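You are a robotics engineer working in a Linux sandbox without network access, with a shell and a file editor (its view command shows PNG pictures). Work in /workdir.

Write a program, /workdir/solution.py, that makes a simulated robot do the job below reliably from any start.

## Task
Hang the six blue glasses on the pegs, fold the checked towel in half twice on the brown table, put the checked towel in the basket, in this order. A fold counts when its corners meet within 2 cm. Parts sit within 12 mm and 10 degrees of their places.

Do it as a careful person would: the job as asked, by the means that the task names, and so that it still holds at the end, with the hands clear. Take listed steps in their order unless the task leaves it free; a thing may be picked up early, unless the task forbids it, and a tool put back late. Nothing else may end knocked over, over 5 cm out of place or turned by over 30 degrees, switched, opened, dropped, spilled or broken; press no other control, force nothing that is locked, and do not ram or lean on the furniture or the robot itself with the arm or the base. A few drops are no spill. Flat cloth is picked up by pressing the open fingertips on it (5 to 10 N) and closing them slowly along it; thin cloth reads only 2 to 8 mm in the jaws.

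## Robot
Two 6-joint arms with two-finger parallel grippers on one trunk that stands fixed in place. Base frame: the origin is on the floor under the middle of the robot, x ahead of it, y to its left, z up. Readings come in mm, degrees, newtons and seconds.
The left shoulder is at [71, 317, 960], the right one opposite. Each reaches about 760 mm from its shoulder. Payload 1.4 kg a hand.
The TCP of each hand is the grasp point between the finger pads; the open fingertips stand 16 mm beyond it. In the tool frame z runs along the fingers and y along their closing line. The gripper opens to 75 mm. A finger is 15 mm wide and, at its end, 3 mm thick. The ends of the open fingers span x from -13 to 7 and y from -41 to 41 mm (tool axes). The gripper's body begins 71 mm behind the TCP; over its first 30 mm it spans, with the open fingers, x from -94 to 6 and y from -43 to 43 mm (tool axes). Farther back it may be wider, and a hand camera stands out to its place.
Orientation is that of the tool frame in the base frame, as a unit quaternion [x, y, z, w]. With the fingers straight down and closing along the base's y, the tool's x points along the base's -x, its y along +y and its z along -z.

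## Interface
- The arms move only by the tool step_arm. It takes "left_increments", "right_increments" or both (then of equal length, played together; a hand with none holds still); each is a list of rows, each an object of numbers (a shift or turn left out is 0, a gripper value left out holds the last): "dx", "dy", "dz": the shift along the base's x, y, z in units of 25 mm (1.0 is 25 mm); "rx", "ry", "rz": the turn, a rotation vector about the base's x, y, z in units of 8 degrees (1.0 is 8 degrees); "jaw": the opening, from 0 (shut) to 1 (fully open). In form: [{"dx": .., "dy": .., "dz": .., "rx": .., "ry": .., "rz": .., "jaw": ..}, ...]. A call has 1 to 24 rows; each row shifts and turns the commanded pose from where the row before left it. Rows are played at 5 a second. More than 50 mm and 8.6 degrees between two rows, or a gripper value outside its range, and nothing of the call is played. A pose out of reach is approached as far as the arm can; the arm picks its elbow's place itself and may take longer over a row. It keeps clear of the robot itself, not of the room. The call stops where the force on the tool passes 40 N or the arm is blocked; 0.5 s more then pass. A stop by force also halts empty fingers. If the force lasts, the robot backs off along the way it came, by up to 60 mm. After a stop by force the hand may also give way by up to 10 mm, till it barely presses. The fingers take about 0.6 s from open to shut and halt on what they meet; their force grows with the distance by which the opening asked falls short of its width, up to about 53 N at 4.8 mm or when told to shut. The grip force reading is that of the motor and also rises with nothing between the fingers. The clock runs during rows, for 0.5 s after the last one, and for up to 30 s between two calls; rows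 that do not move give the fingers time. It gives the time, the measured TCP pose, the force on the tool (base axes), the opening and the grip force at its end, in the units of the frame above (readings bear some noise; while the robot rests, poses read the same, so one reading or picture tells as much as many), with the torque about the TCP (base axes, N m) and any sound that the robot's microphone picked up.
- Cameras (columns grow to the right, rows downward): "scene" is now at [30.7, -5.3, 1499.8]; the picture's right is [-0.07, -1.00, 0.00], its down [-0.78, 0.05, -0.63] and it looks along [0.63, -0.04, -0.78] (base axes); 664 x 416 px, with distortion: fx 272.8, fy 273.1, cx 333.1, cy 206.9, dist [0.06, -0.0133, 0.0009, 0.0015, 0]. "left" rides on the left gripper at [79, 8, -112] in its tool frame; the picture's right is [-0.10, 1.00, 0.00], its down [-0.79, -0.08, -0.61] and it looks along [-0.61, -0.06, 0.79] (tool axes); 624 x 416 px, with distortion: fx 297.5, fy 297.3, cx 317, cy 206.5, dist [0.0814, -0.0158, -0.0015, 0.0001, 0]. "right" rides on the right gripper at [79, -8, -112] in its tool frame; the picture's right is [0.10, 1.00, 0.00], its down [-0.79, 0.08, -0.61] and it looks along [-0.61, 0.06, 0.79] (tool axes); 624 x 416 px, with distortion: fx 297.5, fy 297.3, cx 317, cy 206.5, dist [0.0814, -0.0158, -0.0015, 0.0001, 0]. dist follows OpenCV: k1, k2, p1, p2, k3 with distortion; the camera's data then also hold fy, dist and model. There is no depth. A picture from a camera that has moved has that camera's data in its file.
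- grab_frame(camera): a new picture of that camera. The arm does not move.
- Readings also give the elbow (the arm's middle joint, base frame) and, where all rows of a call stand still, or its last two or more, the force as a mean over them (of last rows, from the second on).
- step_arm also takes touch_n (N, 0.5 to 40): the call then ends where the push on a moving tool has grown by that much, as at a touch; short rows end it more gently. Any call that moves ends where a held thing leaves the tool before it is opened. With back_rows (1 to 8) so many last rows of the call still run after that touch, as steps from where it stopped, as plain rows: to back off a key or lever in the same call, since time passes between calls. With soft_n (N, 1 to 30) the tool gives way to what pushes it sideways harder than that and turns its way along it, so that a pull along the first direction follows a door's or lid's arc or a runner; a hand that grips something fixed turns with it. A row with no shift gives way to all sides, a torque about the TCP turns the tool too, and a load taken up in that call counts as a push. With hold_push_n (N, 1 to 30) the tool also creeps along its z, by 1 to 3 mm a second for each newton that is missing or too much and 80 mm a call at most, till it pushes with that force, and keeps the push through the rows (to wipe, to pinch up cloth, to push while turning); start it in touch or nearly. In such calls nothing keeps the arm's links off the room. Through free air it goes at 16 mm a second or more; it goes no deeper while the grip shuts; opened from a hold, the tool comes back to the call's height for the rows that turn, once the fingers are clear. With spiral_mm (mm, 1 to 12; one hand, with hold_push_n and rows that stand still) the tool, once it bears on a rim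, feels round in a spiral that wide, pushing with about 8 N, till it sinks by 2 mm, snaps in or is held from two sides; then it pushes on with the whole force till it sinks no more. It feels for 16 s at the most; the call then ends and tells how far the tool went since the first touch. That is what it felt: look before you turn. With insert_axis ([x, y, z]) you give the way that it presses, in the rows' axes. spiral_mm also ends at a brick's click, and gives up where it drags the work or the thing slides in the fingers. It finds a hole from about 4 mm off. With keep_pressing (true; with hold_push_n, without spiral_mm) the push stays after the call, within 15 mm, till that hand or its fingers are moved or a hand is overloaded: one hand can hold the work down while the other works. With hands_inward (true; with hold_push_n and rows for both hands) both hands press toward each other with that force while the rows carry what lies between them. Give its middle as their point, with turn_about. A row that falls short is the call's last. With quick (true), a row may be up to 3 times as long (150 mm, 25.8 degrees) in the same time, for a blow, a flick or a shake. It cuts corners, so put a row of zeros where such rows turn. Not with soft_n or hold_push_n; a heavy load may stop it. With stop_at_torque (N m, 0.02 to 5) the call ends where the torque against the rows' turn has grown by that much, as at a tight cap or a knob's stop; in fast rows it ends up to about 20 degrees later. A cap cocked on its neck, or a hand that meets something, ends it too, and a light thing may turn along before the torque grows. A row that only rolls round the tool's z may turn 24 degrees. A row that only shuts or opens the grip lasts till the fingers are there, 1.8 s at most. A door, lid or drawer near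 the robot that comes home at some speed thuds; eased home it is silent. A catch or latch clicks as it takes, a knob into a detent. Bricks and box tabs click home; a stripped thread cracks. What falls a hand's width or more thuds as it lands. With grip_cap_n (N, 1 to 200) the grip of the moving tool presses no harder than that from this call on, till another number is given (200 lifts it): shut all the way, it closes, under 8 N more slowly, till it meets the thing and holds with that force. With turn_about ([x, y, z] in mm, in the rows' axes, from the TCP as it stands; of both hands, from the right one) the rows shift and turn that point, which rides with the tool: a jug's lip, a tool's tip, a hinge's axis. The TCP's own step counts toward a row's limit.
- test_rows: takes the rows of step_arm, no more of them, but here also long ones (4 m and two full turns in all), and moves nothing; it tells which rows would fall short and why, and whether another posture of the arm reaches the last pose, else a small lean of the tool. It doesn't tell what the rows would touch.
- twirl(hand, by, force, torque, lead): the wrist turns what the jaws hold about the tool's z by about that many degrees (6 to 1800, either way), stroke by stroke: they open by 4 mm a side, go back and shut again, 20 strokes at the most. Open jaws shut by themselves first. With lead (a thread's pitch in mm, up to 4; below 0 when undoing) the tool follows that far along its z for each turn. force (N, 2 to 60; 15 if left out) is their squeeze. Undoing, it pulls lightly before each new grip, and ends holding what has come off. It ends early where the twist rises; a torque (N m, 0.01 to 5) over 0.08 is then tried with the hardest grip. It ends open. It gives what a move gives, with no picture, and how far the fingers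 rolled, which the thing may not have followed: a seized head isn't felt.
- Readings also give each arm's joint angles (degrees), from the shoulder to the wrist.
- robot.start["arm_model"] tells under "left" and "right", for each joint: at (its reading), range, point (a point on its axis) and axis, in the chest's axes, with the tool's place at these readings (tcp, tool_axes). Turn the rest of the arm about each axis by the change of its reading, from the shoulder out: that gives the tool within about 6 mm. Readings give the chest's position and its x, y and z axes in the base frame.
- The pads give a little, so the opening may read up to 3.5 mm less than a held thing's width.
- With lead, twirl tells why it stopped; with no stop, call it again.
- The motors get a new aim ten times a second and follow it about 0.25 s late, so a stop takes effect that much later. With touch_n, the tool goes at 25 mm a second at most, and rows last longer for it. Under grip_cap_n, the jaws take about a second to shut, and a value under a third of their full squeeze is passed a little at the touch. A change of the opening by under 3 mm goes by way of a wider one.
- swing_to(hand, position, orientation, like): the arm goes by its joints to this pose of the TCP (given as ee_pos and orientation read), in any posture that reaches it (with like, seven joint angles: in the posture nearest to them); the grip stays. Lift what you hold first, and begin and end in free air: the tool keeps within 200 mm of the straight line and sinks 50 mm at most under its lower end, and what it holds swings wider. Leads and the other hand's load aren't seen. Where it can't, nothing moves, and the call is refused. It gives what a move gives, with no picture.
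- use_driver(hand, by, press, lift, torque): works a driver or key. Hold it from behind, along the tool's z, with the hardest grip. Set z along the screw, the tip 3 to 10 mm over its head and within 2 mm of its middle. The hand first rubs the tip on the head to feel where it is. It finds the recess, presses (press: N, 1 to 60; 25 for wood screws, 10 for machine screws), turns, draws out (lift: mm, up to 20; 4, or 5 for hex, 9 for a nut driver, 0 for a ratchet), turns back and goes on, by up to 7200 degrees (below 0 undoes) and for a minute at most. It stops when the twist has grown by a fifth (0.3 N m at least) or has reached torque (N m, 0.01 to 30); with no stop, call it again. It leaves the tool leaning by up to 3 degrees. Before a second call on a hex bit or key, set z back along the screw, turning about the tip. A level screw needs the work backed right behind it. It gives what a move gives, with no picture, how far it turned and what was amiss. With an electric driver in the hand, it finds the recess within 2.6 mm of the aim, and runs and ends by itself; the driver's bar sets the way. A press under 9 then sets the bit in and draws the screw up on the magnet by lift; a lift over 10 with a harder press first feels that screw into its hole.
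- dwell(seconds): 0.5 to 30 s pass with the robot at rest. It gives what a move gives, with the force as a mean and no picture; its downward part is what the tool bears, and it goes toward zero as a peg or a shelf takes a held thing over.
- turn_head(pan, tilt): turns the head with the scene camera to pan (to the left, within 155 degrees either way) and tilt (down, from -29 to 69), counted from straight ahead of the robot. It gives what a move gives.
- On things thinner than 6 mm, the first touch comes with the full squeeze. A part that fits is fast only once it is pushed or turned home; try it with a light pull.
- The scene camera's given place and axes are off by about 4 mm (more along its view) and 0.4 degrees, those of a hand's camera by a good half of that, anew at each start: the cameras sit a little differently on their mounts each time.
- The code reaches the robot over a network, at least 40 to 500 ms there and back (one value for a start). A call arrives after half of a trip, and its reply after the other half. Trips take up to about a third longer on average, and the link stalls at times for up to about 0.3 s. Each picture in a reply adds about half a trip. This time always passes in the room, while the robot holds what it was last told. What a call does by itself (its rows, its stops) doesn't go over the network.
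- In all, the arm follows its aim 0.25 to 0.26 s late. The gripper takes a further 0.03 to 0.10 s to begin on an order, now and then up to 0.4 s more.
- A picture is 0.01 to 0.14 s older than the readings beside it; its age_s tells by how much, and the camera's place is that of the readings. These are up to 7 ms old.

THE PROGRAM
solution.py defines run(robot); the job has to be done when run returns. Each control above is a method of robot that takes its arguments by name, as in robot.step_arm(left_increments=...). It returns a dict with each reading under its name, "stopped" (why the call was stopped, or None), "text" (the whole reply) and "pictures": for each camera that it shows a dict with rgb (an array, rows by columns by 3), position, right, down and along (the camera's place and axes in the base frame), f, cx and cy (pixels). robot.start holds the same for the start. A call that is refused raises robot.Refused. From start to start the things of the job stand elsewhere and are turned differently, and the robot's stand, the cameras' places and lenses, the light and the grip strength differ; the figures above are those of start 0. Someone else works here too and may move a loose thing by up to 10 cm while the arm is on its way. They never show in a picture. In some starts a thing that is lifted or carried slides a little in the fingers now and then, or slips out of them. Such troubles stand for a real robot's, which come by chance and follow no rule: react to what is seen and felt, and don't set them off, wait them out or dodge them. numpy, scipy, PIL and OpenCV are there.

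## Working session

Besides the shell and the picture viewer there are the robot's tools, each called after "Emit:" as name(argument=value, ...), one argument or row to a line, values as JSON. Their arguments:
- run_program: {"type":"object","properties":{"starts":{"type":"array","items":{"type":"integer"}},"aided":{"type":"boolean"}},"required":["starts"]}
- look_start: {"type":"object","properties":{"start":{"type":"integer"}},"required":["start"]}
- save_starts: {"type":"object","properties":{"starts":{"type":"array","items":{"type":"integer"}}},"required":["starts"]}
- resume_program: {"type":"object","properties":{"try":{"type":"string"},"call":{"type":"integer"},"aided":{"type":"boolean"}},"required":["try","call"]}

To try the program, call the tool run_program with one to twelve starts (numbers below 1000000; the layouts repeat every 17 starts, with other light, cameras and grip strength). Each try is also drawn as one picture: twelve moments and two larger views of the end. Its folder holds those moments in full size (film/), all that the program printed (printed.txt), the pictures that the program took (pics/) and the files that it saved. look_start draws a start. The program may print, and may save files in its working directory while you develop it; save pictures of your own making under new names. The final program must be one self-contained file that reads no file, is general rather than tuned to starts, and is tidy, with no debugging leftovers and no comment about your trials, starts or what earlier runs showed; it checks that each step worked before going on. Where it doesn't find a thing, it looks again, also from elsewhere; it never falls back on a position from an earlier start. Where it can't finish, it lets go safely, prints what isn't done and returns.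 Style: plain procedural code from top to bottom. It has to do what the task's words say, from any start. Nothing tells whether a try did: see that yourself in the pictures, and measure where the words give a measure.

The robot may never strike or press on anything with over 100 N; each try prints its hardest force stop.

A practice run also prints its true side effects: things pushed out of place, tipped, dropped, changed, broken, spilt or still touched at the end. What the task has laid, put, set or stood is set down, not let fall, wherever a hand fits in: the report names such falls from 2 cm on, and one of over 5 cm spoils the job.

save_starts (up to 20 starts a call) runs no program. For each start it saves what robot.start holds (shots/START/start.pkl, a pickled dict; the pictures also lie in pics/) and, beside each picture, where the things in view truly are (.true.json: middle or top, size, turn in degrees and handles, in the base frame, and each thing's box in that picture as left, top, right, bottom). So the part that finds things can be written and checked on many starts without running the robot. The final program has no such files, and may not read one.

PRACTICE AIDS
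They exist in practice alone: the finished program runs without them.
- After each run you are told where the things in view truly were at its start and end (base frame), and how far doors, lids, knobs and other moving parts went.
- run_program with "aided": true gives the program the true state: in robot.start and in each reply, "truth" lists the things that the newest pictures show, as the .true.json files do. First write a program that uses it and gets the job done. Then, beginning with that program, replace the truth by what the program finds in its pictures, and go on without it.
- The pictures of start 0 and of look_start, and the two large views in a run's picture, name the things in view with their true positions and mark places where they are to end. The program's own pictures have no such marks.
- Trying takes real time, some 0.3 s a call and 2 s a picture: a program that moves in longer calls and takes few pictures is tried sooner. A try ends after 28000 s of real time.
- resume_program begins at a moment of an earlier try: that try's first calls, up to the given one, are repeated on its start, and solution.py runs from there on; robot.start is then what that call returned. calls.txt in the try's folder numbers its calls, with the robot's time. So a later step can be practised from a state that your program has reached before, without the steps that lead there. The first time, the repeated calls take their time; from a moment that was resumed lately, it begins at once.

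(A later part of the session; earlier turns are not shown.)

```bash
cd /workdir/dev; sed -n 1,280p parts/p5_towel_hold.py
```

```text
# ---------------------------------------------------------------- taking hold of the towel

PRESS, RUB = 7.0, 4.5                           # newtons on the fingertips while they pinch, and while they slide cloth
THICK = (0, 7, 15)                              # of the towel, folded so many times
OPENING = 44.0                                  # of the fingers before a pinch
FINGER_MIDDLE = np.array([-6.0, 0.0, 0.0])      # middle of the fingers' ends, from the fingertips


def scene_map(view):
    return towel_map(view, on_site(150, -70), 450, 1.5, THICK[bot.folds])


def see_towel():
    """The towel in a new picture of the scene camera, with the hands out of the way."""
    park()
    view = look("scene")
    choose_site(view)
    score(f"state{bot.folds}")  #DBG
    return scene_map(view)


def in_box(points, place, size, slack=0.0):
    """Whether all points lie within the box that stands at (x, y, turn)."""
    inside = (points - place[:2]) @ np.c_[toward(place[2]), toward(place[2] + 90)]
    return bool((np.abs(inside) < np.add(size[:2], slack)).all())


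def finger_room(pose, opening):
    """The gap between a hand and the hung glasses, the rims of basket and tray, and the table."""
    posts = [(*foot[:2], 28, PLATE + 95) for foot in pegs(bot.stands[-1])]
    posts += [(x, y, 3, z) for place, size in ((bot.basket, BASKET), (bot.tray, TRAY))
              for x, y, z in rim(place, size, TABLE + size[2])]
    if not in_box(pose[0][:2], bot.basket, BASKET):
        posts += [(x, y, 60, z + 12) for x, y, z in rim(bot.basket, np.subtract(BASKET, 68), TABLE + BASKET[2])[::3]]
    return hand_gap(pose, opening, posts)


def finger_pose(point, z, R):
    return at(point, z) - R @ FINGER_MIDDLE * (1, 1, 0), R


def carried(hand, point, height, R):
    return leaned(hand, *finger_pose(point, TABLE + height, R))


def backed(pose):
    return pose[0] - 90 * pose[1][:, 2], pose[1]


def can_pinch(hand, point, R, opening):
    pose = finger_pose(point, TABLE, R)
    return (not in_box(point, bot.tray, TRAY) and reaches(hand, pose) and reaches(hand, backed(pose))
            and finger_room(pose, opening) > 0)


def pinch_ways(hand, point, closing, opening=OPENING, askew=90):
    """Ways to pinch at point, as (cost, axes); the jaws should close along the given line."""
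    ways = []
    for angle in range(0, 360, 15):
        azimuth = heading(closing) - 90 + angle
        yaw = wrap(azimuth - bearing(hand, point))
        if abs(yaw) > 112 or abs(wrap(angle, 180)) > askew:
            continue
        for tilts in ((0, 5, 10, 15, -8, -15), (22, 30), (38, 45, 50)):
            tilt = next((tilt for tilt in tilts if can_pinch(hand, point, tool(azimuth, tilt), opening)), None)
            if tilt is not None:
                cost = (wrap(angle, 180) / 50) ** 2 + (tilt / 45) ** 2 + (yaw / 130) ** 2
                ways.append((cost, tool(azimuth, tilt)))
    return sorted(ways, key=lambda way: way[0])


def clear_poses(points, ways):
    """Poses of the hands at their points that keep the arms clear of each other, cheapest first."""
    for chosen in sorted(itertools.product(*ways.values()), key=lambda chosen: sum(way[0] for way in chosen))[:150]:
        poses = {hand: finger_pose(points[hand], TABLE, R) for hand, (_, R) in zip(ways, chosen)}
        if clearance(poses) > 24 and clearance({hand: backed(pose) for hand, pose in poses.items()}) > 20:
            yield poses


def poses_at(points, closings, opening, askew):
    """The best poses of the hands at their points, with the jaws closing about along the given lines."""
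    for limit in (0, 15, askew):
        ways = {hand: pinch_ways(hand, point, closings[hand], opening, limit) for hand, point in points.items()}
        for poses in clear_poses(points, ways):
            return poses
    dbg("NOROOM", points, {hand: len(way) for hand, way in ways.items()}, bot.tray, bot.basket)  #DBG
    raise Miss("there is no room for the hands")


def move_through(*stages, **options):
    travel({hand: [stage[hand] for stage in stages] for hand in stages[0]}, **options)


def lifted(poses, by):
    return {hand: raised(pose, by) for hand, pose in poses.items()}


def aims(hands):
    return {hand: bot.arm[hand].aim for hand in hands}


def azimuth_of(hand, pose):
    """How far a hand is turned about the vertical, counted the way round that its wrist can go."""
    ahead = bearing(hand, pose[0])
    return ahead + wrap(heading(pose[1][:, 1]) - 90 - ahead)


def come_over(poses, opening, rest=0):
    routes = {}
    for hand, pose in poses.items():
        (p, R), now = backed(pose), bot.arm[hand].aim
        turned = turn([0, 0, (azimuth_of(hand, now) - azimuth_of(hand, (p, R))) / 3]) @ R
        routes[hand] = [leaned(hand, at(p, 890) if now[0][2] > 935 else (now[0] + 2 * p) / 3, turned), (p, R)]
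    travel(routes, step=44, jaws={hand: opening for hand in poses}, rest=rest)


def slide(shifts, press, opening=None, rows=8):
    """Shift the hands along the table; the fingers may open or close meanwhile."""
    shares = np.r_[np.arange(1, rows + 1) / rows, 1]
    paths = {hand: [(p + at(shifts[hand], 0) * share, R @ turn([0, 0, 0.1 * (row % 2)])) for row, share in enumerate(shares)]
             for hand, (p, R) in aims(shifts).items()}
    jaws = {hand: np.clip(width(hand) + (opening - width(hand)) * shares, 0, FULL_JAW)
            for hand in shifts if opening is not None}
    follow(paths, push={hand: -UP * press for hand in shifts}, jaws=jaws)


def drag(shifts, press):
    """Slide the fingertips by these shifts. Friction holds the soft arms back, so their aim leads for the while."""
    lags = {hand: lag(hand)[:2] for hand in shifts}
    goals = {hand: where(hand)[0][:2] + shift for hand, shift in shifts.items()}
    for lead in (8, 0, 0):
        to_go = {hand: goal - where(hand)[0][:2] for hand, goal in goals.items()}
        to_go = {hand: way + unit(way) * lead for hand, way in to_go.items() if way @ unit(shifts[hand]) > 2.5}
        if to_go:
            slide(to_go, press, rows=2 + int(max(map(np.linalg.norm, to_go.values())) / 6))
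    dbg("DRAG", shifts, "left", {hand: goal - where(hand)[0][:2] for hand, goal in goals.items()}, "lead", {hand: lags[hand] - lag(hand)[:2] for hand in goals})  #DBG
    slide({hand: 0.8 * (lag(hand)[:2] - lags[hand]) for hand in shifts}, press, rows=2)


def bear_down(poses, press):
    move_through(lifted(poses, 45), lifted(poses, 16), step=20, rest=2)
    settle(poses, within=3.5, tries=1)
    if any(lag(hand)[2] > 9 for hand in poses):
        raise Miss("the fingers met something above the table")
    move_through(poses, step=6)
    follow({hand: [pose] * 3 for hand, pose in poses.items()}, push={hand: -UP * press for hand in poses})


def rub(points, shifts):
    """Put the shut fingertips down on the cloth, and slide it."""
    poses = poses_at(points, shifts, 0, 90)
    come_over(poses, 0)
    bear_down(poses, RUB)
    drag(shifts, RUB)
    move_through(lifted(aims(poses), 36), step=18)


def pinch(poses, shifts=None):
    """Press the open fingertips on the cloth, close them slowly and lift it a little."""
    bear_down(poses, PRESS)
    slide(shifts or {hand: np.zeros(2) for hand in poses}, PRESS, opening=0)
    lift_off(poses)


def lift_off(hands):
    follow({hand: [raised(pose, by) for by in (0, 0, 3, 8, 16, 24, 24)] for hand, pose in aims(hands).items()})
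    dbg("PINCH", {hand: width(hand) for hand in hands})  #DBG
    check_hold(hands)


def holds(hand):
    return 0.5 < width(hand) < 25


def check_hold(hands):
    if not all(map(holds, hands)):
        raise Miss("the towel is not in the fingers")


def withdraw(hands):
    """Take the open fingers up off the cloth."""
    move_through(lifted(aims(hands), 36), {hand: leaned(hand, *raised(pose, 90)) for hand, pose in aims(hands).items()},
                 step=18)


def let_go(hands, opening=OPENING):
    set_jaws({hand: opening for hand in hands}, rows=4)
    withdraw(hands)


def abreast(out, height, span, axes):
    """Poses of the hands side by side, span apart, over the site; no nearer than the arms can fold.

    A narrow span keeps toward the robot's middle, where both hands can reach."""
    room = np.clip((LONG - 60 - span) * 0.8, 0, 55)
    left = np.clip(-bot.site.hem[1], -room, room)
    for more in (0, 20, 40, 60, 80):
        poses = {hand: carried(hand, on_site(out + more, left + SIDES[hand] * span / 2), height, R) for hand, R in axes.items()}
        if out + more > 40 or (clearance(poses) > 14 and all(reaches(hand, pose) for hand, pose in poses.items())):
            break
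    return poses


def make_room():
    """Where the towel would not fit between tray and basket, ease the empty tray aside by a finger's width or two."""
    view = look("scene")
    bot.edge = find_edge(view)
    choose_site(view)
    by, aside = min(50 - sum(bot.site.gaps), 28), toward(wrap(bot.tray[2], 180) + 90)
    start = bot.tray[:2] - aside * (TRAY[1] + 28)
    ways = pinch_ways("left", start, toward(bot.tray[2]), 70, 0)
    if by > 12 and ways:
        pose = finger_pose(start, TABLE + 3, ways[0][1])
        dbg("PUSH TRAY", by, heading(pose[1][:, 1]) - 90)  #DBG
        come_over({"left": pose}, 70)
        go("left", raised(pose, 20), step=20, rest=1)
        go("left", pose, step=6, rest=1)
        drag({"left": aside * (by + 18)}, 0)
        go("left", pose, raised(pose, 40), step=15)


# ---------------------------------------------------------------- spreading the towel

RUN_UP = 75.0                   # how far a towel is dragged while it is laid out, which rolls out tucked hems
HANG, HANG_OUT = 385.0, 50.0    # how high and how far out on the site the towel hangs freely
HEM_DEPTH = 17.0                # how far inside a hem the fingers pinch


def place_near(towel, point, across, aside):
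    """Where to pinch near a point of the outline; the fingers close across the edge, or along a narrow tip."""
    place = SimpleNamespace(depth=7, on_hem=True, edge=point, inward=across, pointed=True)
    for tip in tips(towel):
        if dist(tip.at, point) < 14 and abs(tip.angle - 90) < 20 and tip.blunt < 10:
            inward, hem = sorted(tip.edges, key=lambda edge: -edge @ across)
            if inward @ across > 0.8 and hem @ aside < 0:
                place.at, place.inward = tip.at + (31 + bot.set_back) * inward + HEM_DEPTH * hem, inward
                return place
    near = towel.mask & (np.linalg.norm(towel.grid - point, axis=2) < 55)
    inward = unit(towel.grid[near].mean(0) - point)
    angle = 360 * near.sum() * towel.cell ** 2 / (np.pi * 55 ** 2)
    place.at, place.pointed = point + inward * np.interp(angle, (90, 150), (35, 27)) + across * bot.set_back, angle < 105
    place.inward = across if angle > 70 and inward @ across > 0.5 else inward
    return place


def edge_pairs(towel):
    """The ends of the towel's straightest edges. The edge that trailed when it was laid is a hem, and comes first."""
    frame, line = frame_of(towel), outline(towel)[0]
    lengthwise = abs(frame.along @ bot.site.out) > 0.85 and frame.long > 315 and frame.filled > 0.83
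    angles = np.arange(-180, 180, 3)
    depths = toward(bot.site.yaw + angles).T @ line.T
    merits = np.exp((depths.min(1)[:, None] - depths) / 25).sum(1)
    merits *= np.maximum(1 - ((np.abs(angles) - 90 * lengthwise) / 100) ** 2, 0.1)
    best = np.flatnonzero(merits == ndi.maximum_filter1d(merits, 17, mode="wrap"))
    for angle in angles[best[np.argsort(-merits[best])]]:
        across, along = toward(bot.site.yaw + angle), toward(bot.site.yaw + angle + 90)
        a, b = (line[(line @ (side * along - across)).argmax()] for side in (1, -1))
        if dist(a, b) > 185:
            yield [place_near(towel, a, across, along), place_near(towel, b, across, -along)]


def outer_places(towel):
    """The tips and the outermost places of the outline."""
    line = outline(towel)[0]
    found = [(tip.at, tip.inward, tip.angle < 100) for tip in tips(towel)]
    for angle in heading(frame_of(towel).along) + np.array([0, 180, 45, 135, 225, 315, 90, 270]):
        point = line[(line @ toward(angle)).argmax()]
        if all(dist(point, other[0]) > 25 for other in found):
            found.append((point, -toward(angle), False))
    return [SimpleNamespace(at=point + inward * (38 if pointed else 18), inward=inward, on_hem=False, edge=point,
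                            pointed=pointed, depth=4 if pointed else -2) for point, inward, pointed in found]


def outer_pairs(towel):
    pairs = [pair for pair in itertools.combinations(outer_places(towel), 2) if dist(pair[0].at, pair[1].at) > 120]
    return sorted(pairs, key=lambda pair: -dist(pair[0].edge, pair[1].edge))[:5]
```

```bash
cd /workdir/dev; sed -n 280,530p parts/p5_towel_hold.py
```

```text
def pinch_shifts(places, poses):
    """How the hands shift while they pinch a hem, so that the part of it between them stays put."""
    shifts = {}
    for hand, place in places.items():
        closing, toward_other = unit(poses[hand][1][:2, 1]), unit(sum(p[:2] - poses[hand][0][:2] for p, _ in poses.values()))
        shifts[hand] = closing * (closing @ toward_other) * OPENING / 2 * place.on_hem
    return shifts


def feasible(poses):
    return clearance(poses) > 18 and all(reaches(hand, pose) and finger_room(pose, 0) > 6 for hand, pose in poses.items())


def can_lay(span, axes):
    return all(feasible(abreast(*place, span, axes)) for place in ((-RUN_UP, SHORT), (150, 100), (SHORT - 30, 25)))


def plan_lift(places, poses):
    """Stages that take both hands from the table to hang side by side, and the axes they carry with; or None."""
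    shifts = pinch_shifts(places, poses)
    poses = {hand: (p + at(shifts.get(hand, (0, 0)), 0), R) for hand, (p, R) in poses.items()}
    if clearance(poses) < 20:
        return None
    a, b = (poses[hand][0] for hand in HANDS)
    span = max(dist(a, b) - 8, 0 if all(place.on_hem for place in places.values()) else 185)
    swing, start = wrap(bot.site.yaw + 90 - heading(a - b)), (a + b) / 2
    twists = {hand: np.clip(azimuth_of(hand, pose) + swing - bot.site.yaw, -90, 90) for hand, pose in poses.items()}
    for kept, lean in itertools.product((1, 0.5, 0), (0, 14, 28)):
        axes = {hand: turn(at(bot.site.out, 0) * -SIDES[hand] * lean) @ tool(bot.site.yaw + twists[hand] * kept, 0)
                for hand in HANDS}
        if not can_lay(span, axes):
            continue
        end = sum(p for p, _ in abreast(HANG_OUT, HANG, span, axes).values()) / 2
        for rises in ((0.12, 0.35, 0.6, 0.8, 1), (0.07, 0.1, 0.2, 0.5, 1)):
            stages = []
            for share, rise in zip((0, 0.25, 0.5, 0.75, 1), rises):
                middle = start + (end - start) * (share, share, rise)
                half = at(toward(heading(a - b) + swing * share), 0) * span / 2
                stages.append({hand: leaned(hand, middle + SIDES[hand] * half, blend(poses[hand], (end, axes[hand]), share)[1])
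                               for hand in HANDS})
            if all(map(feasible, stages)):
                dbg("lift: span", span, "swing", swing, "twists", np.round(list(twists.values())), "kept", kept, "lean", lean)  #DBG
                return SimpleNamespace(places=places, stages=stages, axes=axes, span=span)
    return None


def choose_pair(towel, skip):
    """The hands' poses at two places to lift the towel by, and the way up; None if no pair will do."""
    pairs = (list(edge_pairs(towel))[:4] if frame_of(towel).area > 0.3 else []) + outer_pairs(towel)
    for pair in pairs[skip:]:
        pair = sorted(pair, key=lambda place: -place.at[1])
        for places in [pair, pair[::-1]] if pair[0].at[1] - pair[1].at[1] < 90 else [pair]:
            places = dict(zip(HANDS, places))
            ways = {hand: pinch_ways(hand, place.at, place.inward)[:18] for hand, place in places.items()}
            for poses in itertools.islice(clear_poses({hand: place.at for hand, place in places.items()}, ways), 4):
                plan = plan_lift(places, poses)
                if plan:
                    dbg("chosen", {hand: (place.at, place.pointed, place.on_hem) for hand, place in places.items()})  #DBG
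                    return poses, plan
    return None


def trailing_place(towel, hand):
    """Where to pinch the corner that trails behind a hand which has laid the towel out."""
    line = outline(towel)[0]
    if not len(line):
        raise Miss("the towel is not to be seen")
    point = line[(line @ (0.6 * SIDES[hand] * bot.site.left - bot.site.out)).argmax()]
    chord = unit(bot.arm[hand].aim[0][:2] - point)
    return place_near(towel, point, SIDES[hand] * np.array([chord[1], -chord[0]]), -chord)


def choose_next(hand, place):
    """While this hand holds on and the other takes the place: the poses of both and the way up, or None.

    The holding hand may turn, and go aside round that place, to make room."""
    (p, R), other, holds_on = bot.arm[hand].aim, OTHER[hand], []
    for aside, spin in itertools.product((0, 12, 24, 36), (0, 45, -45, 90, -90)):
        point = at(place.at, p[2] + aside) + turn([0, 0, SIDES[hand] * aside]) @ at(p[:2] - place.at, 0) * (1 - aside / 600)
        azimuth = azimuth_of(hand, (p, R)) + spin
        pose = leaned(hand, point, tool(azimuth, 0))
        if abs(azimuth - bearing(hand, point)) < 115 and reaches(hand, pose) and finger_room(pose, 0) > 8:
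            holds_on.append((aside / 40 + abs(spin) / 250, pose, inverse(hand, pose)[0]))
    takes = []
    for cost, axes in pinch_ways(other, place.at, place.inward)[:20]:
        pose = finger_pose(place.at, TABLE, axes)
        takes.append((cost, pose, [inverse(other, stage)[0] for stage in (pose, raised(pose, 45), backed(pose))]))
    clear = ({hand: held, other: taken} for (_, held, q), (_, taken, stages) in
             sorted(itertools.product(holds_on, takes), key=lambda two: two[0][0] + two[1][0])
             if all(arms_gap({hand: q, other: stage}) > 23 for stage in stages))
    for poses in itertools.islice(clear, 8):
        plan = plan_lift({other: place}, poses)
        if plan:
            dbg("held moves", poses[hand][0] - p)  #DBG
            return poses, plan
    return None


def change_hands(hands, trailing):
    """Keep hold with the first of these hands that allows it, and get ready to take the corner that trails behind it."""
    for hand in hands:
        chosen = choose_next(hand, trailing[hand])
        if chosen:
            let_go([OTHER[hand]])
            go(hand, chosen[0][hand], step=20, rest=2)
            chosen = choose_next(hand, trailing_place(scene_map(look("scene")), hand))
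            if not chosen:
                raise Miss("the next corner is out of reach")
            go(hand, chosen[0][hand], step=20)
            return chosen
    return None


def pinch_middle(towel, place, closing):
    """Where to put the fingers, near the chosen place, so that both bear on the cloth."""
    cloth = towel.mask | (towel.unknown & ((towel.grid - place.at) @ place.inward > 5))
    depth = (ndi.distance_transform_edt(cloth) - ndi.distance_transform_edt(~cloth)) * towel.cell
    middles = plan_grid(place.at, 40, 2.0).reshape(-1, 2)
    offsets = middles - place.at
    cost = np.linalg.norm(offsets, axis=1) + 0.6 * offsets @ place.inward
    for side, edge in itertools.product((-1, 1), (-5, 5)):
        fingers = middles + side * closing * (OPENING / 2 + 2) + edge * np.array([closing[1], -closing[0]])
        cost += 2 * np.maximum(place.depth - on_map(towel, depth, fingers), 0) + 2 * np.maximum(bot.edge + 14 - fingers[:, 0], 0)
    dbg("middle", place.at, middles[cost.argmin()] - place.at, "cost", cost.min())  #DBG
    if cost.min() > 90:
        raise Miss("the towel is not where it was")
    return middles[cost.argmin()]


def take_hold(places, poses):
    """Pinch the chosen places, after a look from close by."""
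    come_over({hand: poses[hand] for hand in places}, OPENING, rest=2)
    exact = {}
    for hand, place in places.items():
        p, R = poses[hand]
        towel = towel_map(look(hand), p[:2], 130, 1.0, THICK[bot.folds])
        exact[hand] = finger_pose(pinch_middle(towel, place, unit(R[:2, 1])), TABLE, R)
        dbg("TRY", hand, "askew", wrap(heading(R[:, 1]) - heading(place.inward), 180), "tilt", np.degrees(np.arccos(min(1, -R[2, 2]))))  #DBG
        if finger_room(exact[hand], OPENING) < -3:
            raise Miss("there is no room for the hand")
    pinch(exact, pinch_shifts(places, poses))
    bot.folds = bot.set_back = 0


def stretch(span, axes):
    """Part the hands till the towel between them is taut. Gives their span."""
    first, taut = span, False
    while span < 400 and not taut:
        span += 28
        move_through(abreast(HANG_OUT, HANG, span, axes), step=10, rest=2)
        check_hold(HANDS)
        gap = dist(*(pose[0] for pose in aims(HANDS).values())) - dist(where("left")[0], where("right")[0])
        dbg("stretch", span, gap)  #DBG
        taut = gap > 11
    spans = np.arange(min(span - gap - 6, LONG - 20), first, -15) if taut else []
    return next((span for span in spans if can_lay(span, axes)), first)


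def hanging_length(span, axes):
    """Let the end of the hanging towel down on the table, and see how much of it comes to lie there."""
    out, height = HANG_OUT + 175, 210
    move_through(abreast(out, height, span, axes), step=30, rest=2)
    line = outline(towel_map(look("scene"), on_site(150), 300, 2.0))[0]
    if not len(line):
        raise Miss("the towel is not to be seen")
    length = np.clip(height + out - ((line - bot.site.hem) @ bot.site.out).min(), 150, 400)
    dbg("LENGTH", length)  #DBG
    move_through(abreast(HANG_OUT, length + 40, span, axes), step=36)
    return length


def lay_out(length, span, axes):
    """Lay the hanging towel out away from the robot. What finds no room piles up at the far end."""
    far = min(length - 5, min(bot.edge + 410, 660) - bot.site.hem[0])
    move_through(abreast(-RUN_UP, length + 25, span, axes), step=30, rest=2)
    move_through(abreast(0.3 * length + 45, 0.7 * length, span, axes),
                 abreast(far - 25, max(60, 1.05 * length + 80 - 1.15 * far), span, axes),
                 abreast(far, 22, span, axes), step=22, rest=2)
    check_hold(HANDS)


def lay_out_by_one(hand):
    """Lay the towel out from side to side, toward the hand's own side."""
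    p, R = bot.arm[hand].aim
    go(hand, leaned(hand, at(p, max(p[2], 900)), R), *[
        leaned(hand, at(on_site(out, SIDES[hand] * left), TABLE + height), tool(bot.site.yaw, 0))
        for out, left, height in ((40, -40, 390), (70, -130, 350), (110, 20, 200), (120, 165, 24))], step=26, rest=1)
    let_go([hand])


def lift_by_one(towel):
    """Lift the towel by any place that a hand can get at, a folded one by its open corner, and lay it out."""
    places = list(bot.dice.permutation(outer_places(towel)))
    if bot.folds == 2:
        corner = min(places, key=lambda place: place.edge.sum())
        corner.at = corner.edge + 52 * corner.inward
        places.insert(0, corner)
    for place in places:
        for hand in HANDS if place.at[1] > 0 else HANDS[::-1]:
            for _, R in pinch_ways(hand, place.at, place.inward):
                take_hold({hand: place}, {hand: finger_pose(place.at, TABLE, R)})
                return lay_out_by_one(hand)
    raise Trouble("the towel is out of reach")


def spread(towel, skip):
    """Lift the towel and lay it out. Till it hangs by a long hem, one hand holds on and the other takes the next corner."""
    chosen = bot.folds < 2 and choose_pair(towel, skip)
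    if not chosen:
        return lift_by_one(towel)
    pointed = {}
    for lifts in range(5):
        poses, plan = chosen
        take_hold(plan.places, poses)
        pointed.update({hand: place.pointed for hand, place in plan.places.items()})
        move_through(*plan.stages, step=28, rest=2)
        span = stretch(plan.span, plan.axes)
        dbg_holds("HANGS", span)  #DBG
        by_corners = all(pointed.values()) and span > LONG - 50
        lay_out(SHORT - 22 if by_corners else hanging_length(span, plan.axes), span, plan.axes)
        towel = scene_map(look("scene"))
        trailing = {hand: trailing_place(towel, hand) for hand in HANDS}
        hem = dist(*(place.edge for place in trailing.values()))
        dbg("WALK", lifts, "span", span, "hem", hem, "held", pointed, {hand: (place.edge, place.pointed) for hand, place in trailing.items()})  #DBG
        if lifts == 4 or (span > LONG - 90 and -60 < hem - LONG < 20):
            break
        merits = {hand: 2 * pointed[hand] + trailing[hand].pointed
                  - dist(trailing[hand].at, bot.arm[OTHER[hand]].points[0, :2]) / 1000 for hand in plan.places}
        dbg("NEXT", merits)  #DBG
        chosen = change_hands(sorted(merits, key=merits.get, reverse=True), trailing)
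        if not chosen:
            break
    let_go(HANDS, 30)


def recover():
    """After a miss: lay down what a hand still holds, and take the hands off the table."""
    with suppress(Miss):
        for hand in [hand for hand in HANDS if holds(hand) and where(hand)[0][2] > TABLE + 60][:1]:
            set_jaws({OTHER[hand]: OPENING})
            park([OTHER[hand]])
            bot.folds = bot.set_back = 0
            lay_out_by_one(hand)
    with suppress(Miss):
        low = [hand for hand in HANDS if holds(hand) or where(hand)[0][2] < TABLE + 110]
        if low:
            let_go(low)
    park()
```

```bash
cd /workdir/runs; for d in 036_*; do echo "== $d"; grep -hE "frame|ENDS|FLAT|MISS|WALK" $d/log.txt | cut -c1-150 | awk '{print}' | grep -vE "WALK" | cut -c1-110 | head -60; done | head -330
```

```text
== 036_start175
frame 344.36 245.69 area 0.75 filled 0.92 -0.3
ENDS {'left': 1.9, 'right': 0.4} {'left': [[6, -2]], 'right': [[9, 37]]}
FLAT lack 41.46
MISS the towel does not lie flat
frame 358.5 249.0 area 0.8 filled 0.92 -0.0
ENDS {'left': 7.9, 'right': 0.0} {'left': [[5, 10]], 'right': [[3, 1]]}
FLAT lack 18.16
MISS the towel does not lie flat
frame 374.84 249.82 area 0.82 filled 0.9 1.68
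MISS an edge of the towel is not to be seen
frame 380.31 255.87 area 0.86 filled 0.91 2.49
ENDS {'left': 3.0, 'right': 1.2} {'left': [[3, 3]], 'right': [[4, 0]]}
FLAT lack -0.22
frame 376.78 149.47 area 0.5 filled 0.92 0.75
ENDS {'left': 1.4, 'right': 0.5} {'left': [[4, 2], [7, -4]], 'right': [[1, 0], [10, 0]]}
FLAT lack 1.17
ENDS {'right': 1.2} {'right': [[1, 2], [12, -2]]}
frame 197.21 141.97 area 0.24 filled 0.9 3.27
ENDS {'right': 0.6} {'right': [[3, -2], [5, -4], [6, 11], [5, 16]]}
ENDS {'right': 3.3} {'right': [[24, -1], [6, -1], [2, 2], [13, 19]]}
ENDS {'right': 0.5} {'right': [[25, -2], [8, -4], [4, -3], [10, 13]]}
BASKET frame 224.84 168.87 area 0.29 filled 0.8 False
MISS the towel is not in the basket
frame 199.43 154.05 area 0.25 filled 0.84 6.93
MISS the towel does not lie as it should
MISS the fingers met something above the table
frame 360.02 268.75 area 0.79 filled 0.85 -1.84
MISS an edge of the towel is not to be seen
== 036_start176
frame 364.5 279.0 area 0.87 filled 0.89 0.0
ENDS {'left': 3.4, 'right': 9.0} {'left': [[2, 3]], 'right': [[5, 17]]}
FLAT lack 17.63
MISS the towel does not lie flat
MISS the towel is not in the fingers
frame 378.73 219.85 area 0.77 filled 0.95 -0.28
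ENDS {'left': 0.9, 'right': 1.1} {'left': [[-2, 0]], 'right': [[0, 3]]}
FLAT lack -3.21
frame 375.11 157.08 area 0.49 filled 0.85 -1.3
ENDS {'left': 3.4, 'right': 0.9} {'left': [[2, 0]], 'right': [[1, 2], [45, 28]]}
FLAT lack -2.08
ENDS {'right': 2.2} {'right': [[0, 3]]}
frame 228.3 173.01 area 0.3 filled 0.79 -3.58
ENDS {'right': 9.4} {'right': [[9, 3], [1, 24]]}
MISS the corners of the second fold do not meet
frame 329.52 184.5 area 0.44 filled 0.75 8.67
MISS the towel does not lie as it should
frame 379.26 249.23 area 0.83 filled 0.9 1.47
ENDS {'left': 17.6, 'right': 1.1} {'left': [[13, 26]], 'right': [[-1, 4]]}
FLAT lack 7.05
MISS the towel does not lie flat
frame 389.7 247.04 area 0.85 filled 0.91 0.77
ENDS {'left': 2.7, 'right': 2.7} {'left': [[0, 2]], 'right': [[-1, 4]]}
FLAT lack 2.31
frame 381.87 157.99 area 0.51 filled 0.88 1.53
ENDS {'left': 0.5, 'right': 11.5} {'left': [[-3, 0], [17, 39]], 'right': [[2, 13], [29, -4]]}
FLAT lack -5.15
ENDS {'right': 16.9} {'right': [[2, 18], [44, -11]]}
frame 235.36 161.11 area 0.3 filled 0.82 5.38
MISS the towel does not lie as it should
frame 237.88 168.39 area 0.29 filled 0.75 -8.37
MISS the towel does not lie as it should
MISS stopped in row 7 (left hand): the held thing left the tool; the commanded pose is now the measured one
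MISS stopped in row 7 (left hand): the held thing left the tool; the commanded pose is now the measured one
frame 331.72 279.36 area 0.78 filled 0.87 85.54
MISS the towel does not lie as it should
== 036_start177
MISS the glass does not go on its peg
frame 371.87 252.76 area 0.83 filled 0.91 1.76
ENDS {'left': 1.2, 'right': 7.7} {'left': [[3, -1]], 'right': [[10, 1]]}
FLAT lack 7.59
frame 375.14 152.56 area 0.51 filled 0.92 0.25
ENDS {'left': 0.1, 'right': 4.3} {'left': [[0, -1], [19, 19]], 'right': [[3, 5], [42, 15]]}
FLAT lack 0.13
ENDS {'right': 5.8} {'right': [[2, 6], [41, 16]]}
frame 190.5 145.5 area 0.25 filled 0.95 -0.0
ENDS {'right': 0.8} {'right': [[3, -3], [4, 10], [29, 9], [13, 26]]}
ENDS {'right': 5.2} {'right': [[11, -11], [3, 7], [29, 4], [10, -4]]}
ENDS {'right': 16.1} {'right': [[28, 5], [19, 30], [47, 33], [19, 6]]}
BASKET frame 324.99 144.85 area 0.37 filled 0.82 False
MISS the towel is not in the basket
frame 345.22 200.51 area 0.44 filled 0.65 23.75
MISS the towel does not lie as it should
frame 370.91 253.43 area 0.84 filled 0.92 1.68
ENDS {'left': 12.4, 'right': 7.1} {'left': [[-1, 11]], 'right': [[10, 0]]}
FLAT lack 15.91
MISS the towel does not lie flat
frame 375.64 243.02 area 0.83 filled 0.94 0.99
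ENDS {'left': 0.9, 'right': 1.9} {'left': [[3, -1]], 'right': [[6, -4]]}
FLAT lack 15.22
MISS the towel does not lie flat
frame 375.0 256.5 area 0.86 filled 0.93 -0.0
ENDS {'left': 10.9, 'right': 1.2} {'left': [[6, 13]], 'right': [[6, 2]]}
FLAT lack 7.57
frame 387.17 155.76 area 0.53 filled 0.9 -0.27
ENDS {'left': 21.4, 'right': 3.7} {'left': [[34, -8], [1, 17]], 'right': [[9, 14], [6, 2]]}
FLAT lack -9.67
MISS the towel does not lie flat
== 036_start178
MISS the fingers met something beside the glass
MISS stopped in row 4 (left hand): the held thing left the tool; the commanded pose is now the measured one
frame 340.29 256.05 area 0.79 filled 0.94 1.1
MISS the towel does not lie as it should
MISS the towel is not in the fingers
frame 376.32 235.6 area 0.77 filled 0.9 -1.37
ENDS {'left': 15.2, 'right': 0.6} {'left': [[25, 20]], 'right': [[10, -4]]}
FLAT lack 10.84
MISS the towel does not lie flat
frame 383.75 240.52 area 0.82 filled 0.91 -2.08
ENDS {'left': 2.0, 'right': 0.3} {'left': [[7, 1]], 'right': [[9, -5]]}
FLAT lack 1.13
frame 379.77 146.22 area 0.51 filled 0.96 0.27
ENDS {'left': 1.0, 'right': 2.5} {'left': [[26, 16], [6, 0]], 'right': [[15, -3], [9, 1]]}
FLAT lack -2.34
ENDS {'right': 10.1} {'right': [[22, -7], [7, 9]]}
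frame 201.58 137.87 area 0.26 filled 0.96 -0.64
ENDS {'right': 10.5} {'right': [[26, -4], [18, 42], [17, 6], [10, 10]]}
BASKET frame 204.4 149.39 area 0.26 filled 0.87 True
frame 204.0 150.0 area 0.26 filled 0.87 -0.0
ENDS {'right': 13.1} {'right': [[42, 22], [17, 44], [19, 19], [17, 17]]}
frame 358.07 154.57 area 0.36 filled 0.67 -2.94
MISS the towel does not lie as it should
frame 362.78 249.71 area 0.78 filled 0.89 2.48
ENDS {'left': 11.7, 'right': 3.2} {'left': [[32, 4]], 'right': [[10, -1]]}
FLAT lack 23.45
MISS the towel does not lie flat
frame 351.71 240.71 area 0.77 filled 0.94 2.13
ENDS {'left': 0.9, 'right': 4.1} {'left': [[8, 38]], 'right': [[10, -1]]}
FLAT lack 40.38
MISS the towel does not lie flat
MISS there is no room for the hand
== 036_start179
frame 371.93 269.52 area 0.86 filled 0.89 -2.39
ENDS {'left': 1.9, 'right': 9.5} {'left': [[1, 2]], 'right': [[13, -3]]}
FLAT lack 15.47
MISS the towel does not lie flat
frame 386.22 253.39 area 0.89 filled 0.94 1.68
ENDS {'left': 4.0, 'right': 7.1} {'left': [[1, 3]], 'right': [[-2, 5]]}
FLAT lack 0.93
frame 378.61 150.73 area 0.51 filled 0.92 1.08
ENDS {'left': 0.1, 'right': 3.9} {'left': [[1, 2], [1, -1]], 'right': [[0, 5], [4, 3]]}
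FLAT lack -3.0
ENDS {'right': 5.8} {'right': [[-1, 6], [6, 1]]}
frame 190.5 139.5 area 0.25 filled 0.96 0.0
ENDS {'right': 3.5} {'right': [[-1, 8], [2, 8], [3, 22], [5, 2]]}
ENDS {'right': 7.0} {'right': [[6, 3], [3, 10], [1, 12], [11, 1]]}
ENDS {'right': 1.6} {'right': [[-5, 14], [1, 3], [0, -1], [32, 15]]}
BASKET frame 198.02 141.05 area 0.23 filled 0.85 True
frame 197.98 141.07 area 0.23 filled 0.85 -0.84
ENDS {'right': 7.5} {'right': [[1, 25], [1, 13], [1, 16], [24, 20]]}
frame 320.36 162.82 area 0.41 filled 0.82 17.39
MISS the towel does not lie as it should
MISS there is no room for the hand
frame 298.17 232.62 area 0.57 filled 0.86 -2.88
MISS the towel does not lie as it should
== 036_start180
frame 380.19 260.68 area 0.86 filled 0.89 3.04
ENDS {'left': 2.5, 'right': 2.0} {'left': [[10, 7]], 'right': [[6, 0]]}
FLAT lack 4.71
frame 384.09 163.66 area 0.52 filled 0.86 2.8
ENDS {'left': 4.2, 'right': 8.4} {'left': [[13, 14], [11, 6]], 'right': [[36, -8], [6, 6]]}
FLAT lack -10.98
ENDS {'right': 15.5} {'right': [[46, -10], [5, 14]]}
frame 218.83 155.76 area 0.28 filled 0.84 2.29
ENDS {'right': 11.4} {'right': [[46, 34], [19, 23], [22, -12], [4, 54]]}
MISS the corners of the second fold do not meet
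frame 356.77 154.61 area 0.43 filled 0.8 12.93
MISS the towel does not lie as it should
frame 377.23 129.94 area 0.34 filled 0.73 5.59
MISS the towel does not lie as it should
frame 342.32 247.08 area 0.76 filled 0.93 3.01
MISS the towel does not lie as it should
frame 363.23 257.75 area 0.76 filled 0.84 -5.8
ENDS {'left': 2.8, 'right': 3.9} {'left': [[11, 6]], 'right': [[7, 4]]}
FLAT lack 20.07
MISS the towel does not lie flat
== 036_start181
frame 340.5 232.5 area 0.72 filled 0.94 -0.0
MISS the towel does not lie as it should
frame 351.56 245.56 area 0.77 filled 0.92 3.93
ENDS {'left': 2.1, 'right': 1.6} {'left': [[-4, 2]], 'right': [[2, 42]]}
FLAT lack 33.56
MISS the towel does not lie flat
frame 337.5 273.0 area 0.8 filled 0.9 -0.0
MISS the towel does not lie as it should
frame 360.43 249.39 area 0.79 filled 0.91 1.74
ENDS {'left': 1.3, 'right': 12.1} {'left': [[-4, 1]], 'right': [[-1, 11]]}
FLAT lack 26.9
MISS the towel does not lie flat
frame 379.51 257.2 area 0.87 filled 0.92 0.6
MISS an edge of the towel is not to be seen
frame 377.56 248.31 area 0.85 filled 0.94 2.35
ENDS {'left': 1.1, 'right': 13.3} {'left': [[-4, 1]], 'right': [[-4, 21]]}
FLAT lack 8.6
frame 376.57 146.52 area 0.5 filled 0.94 -0.27
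ENDS {'left': 2.4, 'right': 1.7} {'left': [[-3, 2], [-1, -1]], 'right': [[-5, 6], [0, 4]]}
FLAT lack -4.77
ENDS {'right': 2.2} {'right': [[-4, 7], [1, 4]]}
frame 238.5 177.0 area 0.3 filled 0.74 -0.0
MISS the towel does not lie as it should
frame 372.18 217.78 area 0.54 filled 0.69 -24.96
MISS the towel does not lie as it should
frame 382.23 250.54 area 0.79 filled 0.85 9.46
ENDS {'left': 2.0, 'right': 19.7} {'left': [[-1, 0]], 'right': [[1, 11]]}
FLAT lack -0.63
MISS the towel does not lie flat
frame 380.09 247.77 area 0.87 filled 0.95 -0.75
ENDS {'left': 6.2, 'right': 0.5} {'left': [[2, 3]], 'right': [[-5, 4]]}
FLAT lack -3.93
frame 378.73 146.96 area 0.5 filled 0.93 0.53
ENDS {'left': 4.8, 'right': 0.8} {'left': [[1, 1], [5, 2]], 'right': [[-3, 5], [1, 5]]}
FLAT lack -5.34
ENDS {'right': 2.5} {'right': [[-4, 6], [1, 3]]}
frame 187.5 138.0 area 0.24 filled 0.95 -0.0
ENDS {'right': 3.2} {'right': [[-2, 5], [-3, 4], [-4, 21], [1, 3]]}
ENDS {'right': 6.3} {'right': [[2, 4], [0, 3], [1, 10], [11, 4]]}
ENDS {'right': 5.9} {'right': [[19, 8], [3, 5], [-4, 8], [3, 6]]}
BASKET frame 204.82 149.52 area 0.25 filled 0.85 True
frame 205.04 150.07 area 0.25 filled 0.85 -13.13
ENDS {'right': 8.4} {'right': [[8, 13], [7, 13], [1, 28], [-2, 21]]}
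== 036_start182
frame 340.73 260.48 area 0.81 filled 0.94 -0.86
MISS the towel does not lie as it should
frame 364.59 262.12 area 0.85 filled 0.92 0.84
ENDS {'left': 9.3, 'right': 3.3} {'left': [[12, 6]], 'right': [[6, 29]]}
FLAT lack 26.34
MISS the towel does not lie flat
frame 355.19 264.21 area 0.84 filled 0.93 1.33
ENDS {'left': 1.6, 'right': 12.2} {'left': [[4, -4]], 'right': [[16, 18]]}
FLAT lack 32.45
MISS the towel does not lie flat
frame 365.4 256.31 area 0.83 filled 0.92 2.92
ENDS {'left': 8.9, 'right': 3.7} {'left': [[7, 4]], 'right': [[10, -7]]}
FLAT lack 26.53
MISS the towel does not lie flat
frame 353.39 261.27 area 0.84 filled 0.94 1.53
ENDS {'left': 1.6, 'right': 11.0} {'left': [[2, -2]], 'right': [[15, 1]]}
FLAT lack 29.09
MISS the towel does not lie flat
frame 351.96 258.86 area 0.82 filled 0.93 2.45
ENDS {'left': 1.4, 'right': 7.6} {'left': [[0, 0]], 'right': [[12, 3]]}
FLAT lack 28.46
MISS the towel does not lie flat
frame 368.75 265.46 area 0.83 filled 0.88 3.43
ENDS {'left': 1.0, 'right': 2.4} {'left': [[2, -2]], 'right': [[15, -13]]}
FLAT lack 23.2
MISS the towel does not lie flat
frame 394.91 246.87 area 0.82 filled 0.87 6.84
ENDS {'left': 1.4, 'right': 5.5} {'left': [[-1, 0]], 'right': [[3, 6]]}
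FLAT lack 0.34
frame 381.3 152.17 area 0.5 filled 0.9 0.82
ENDS {'left': 1.1, 'right': 3.0} {'left': [[0, 0], [4, -5]], 'right': [[5, 4], [20, 6]]}
FLAT lack 0.1
ENDS {'right': 7.5} {'right': [[4, 9], [23, 1]]}
frame 202.5 142.5 area 0.26 filled 0.95 -0.0
ENDS {'right': 4.9} {'right': [[-1, -3], [-1, 2], [-5, 33], [20, -11]]}
BASKET frame 215.99 147.79 area 0.26 filled 0.84 False
MISS the towel is not in the basket
frame 318.11 178.79 area 0.42 filled 0.77 -13.39
MISS the towel does not lie as it should
frame 377.61 259.02 area 0.89 filled 0.94 0.56
ENDS {'left': 2.4, 'right': 5.8} {'left': [[3, -2]], 'right': [[7, 9]]}
FLAT lack 5.62
== 036_start183
frame 376.72 254.0 area 0.86 filled 0.93 -0.83
ENDS {'left': 2.9, 'right': 8.9} {'left': [[3, -3]], 'right': [[10, 9]]}
FLAT lack 4.95
frame 380.9 147.56 area 0.5 filled 0.93 0.74
ENDS {'left': 2.2, 'right': 2.1} {'left': [[1, -3], [5, -2]], 'right': [[5, 5], [7, 0]]}
FLAT lack 0.41
ENDS {'right': 29.6} {'right': [[5, 31], [42, -8]]}
frame 255.67 176.5 area 0.32 filled 0.74 14.36
MISS the towel does not lie as it should
frame 355.21 146.29 area 0.38 filled 0.76 0.53
MISS the towel does not lie as it should
frame 402.78 163.05 area 0.4 filled 0.63 2.12
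MISS the towel does not lie as it should
frame 343.92 247.66 area 0.73 filled 0.89 87.03
MISS the towel does not lie as it should
MISS the arms would touch each other
frame 339.9 274.3 area 0.8 filled 0.89 83.73
MISS the towel does not lie as it should
frame 332.9 259.12 area 0.64 filled 0.77 2.68
MISS the towel does not lie as it should
== 036_start184
frame 351.24 270.47 area 0.81 filled 0.89 1.55
ENDS {'left': 1.0, 'right': 7.3} {'left': [[13, -1]], 'right': [[21, 4]]}
FLAT lack 30.84
MISS the towel does not lie flat
frame 378.98 259.28 area 0.91 filled 0.96 0.76
ENDS {'left': 2.9, 'right': 2.6} {'left': [[12, 2]], 'right': [[11, 2]]}
FLAT lack 0.27
frame 378.04 150.25 area 0.5 filled 0.91 -0.5
ENDS {'left': 4.6, 'right': 3.1} {'left': [[14, 3], [15, -1]], 'right': [[11, 1], [16, 3]]}
FLAT lack -2.75
ENDS {'right': 5.6} {'right': [[10, 7], [19, 3]]}
frame 207.0 139.5 area 0.26 filled 0.92 -0.0
ENDS {'right': 0.3} {'right': [[10, 26], [14, -5], [14, 6], [13, 37]]}
BASKET frame 319.83 162.07 area 0.39 filled 0.78 False
MISS the towel is not in the basket
MISS stopped in row 7 (right hand): the held thing left the tool; the commanded pose is now the measured one
frame 346.59 143.31 area 0.41 filled 0.85 11.71
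MISS the towel does not lie as it should
frame 352.38 99.17 area 0.25 filled 0.74 7.13
MISS the towel does not lie as it should
frame 373.83 260.45 area 0.84 filled 0.89 3.3
ENDS {'left': 3.7, 'right': 12.1} {'left': [[12, 4]], 'right': [[29, 4]]}
FLAT lack 7.36
frame 394.96 150.82 area 0.52 filled 0.9 0.75
ENDS {'left': 14.1, 'right': 15.6} {'left': [[25, 3], [8, 28]], 'right': [[18, 13], [46, 0]]}
FLAT lack -16.29
MISS the towel does not lie flat
== 036_start185
frame 371.19 250.06 area 0.81 filled 0.91 0.58
ENDS {'left': 0.7, 'right': 4.9} {'left': [[9, -1]], 'right': [[31, -4]]}
FLAT lack 22.56
MISS the towel does not lie flat
frame 383.94 264.41 area 0.91 filled 0.92 1.99
ENDS {'left': 2.3, 'right': 2.8} {'left': [[9, 1]], 'right': [[9, 2]]}
FLAT lack 0.33
frame 375.18 152.44 area 0.51 filled 0.92 0.74
ENDS {'left': 2.1, 'right': 2.6} {'left': [[10, 0], [12, 0]], 'right': [[8, 1], [19, -3]]}
FLAT lack 0.67
ENDS {'right': 8.4} {'right': [[7, 8], [25, -4]]}
frame 188.28 138.02 area 0.24 filled 0.96 -1.07
ENDS {'right': 3.6} {'right': [[9, 8], [13, -6], [14, 15], [22, 6]]}
ENDS {'right': 1.5} {'right': [[15, 29], [11, -5], [13, 0], [22, 16]]}
ENDS {'right': 1.9} {'right': [[23, 24], [13, -7], [16, -4], [25, 9]]}
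BASKET frame 241.95 168.76 area 0.3 filled 0.77 True
frame 241.95 168.76 area 0.3 filled 0.77 -12.99
```

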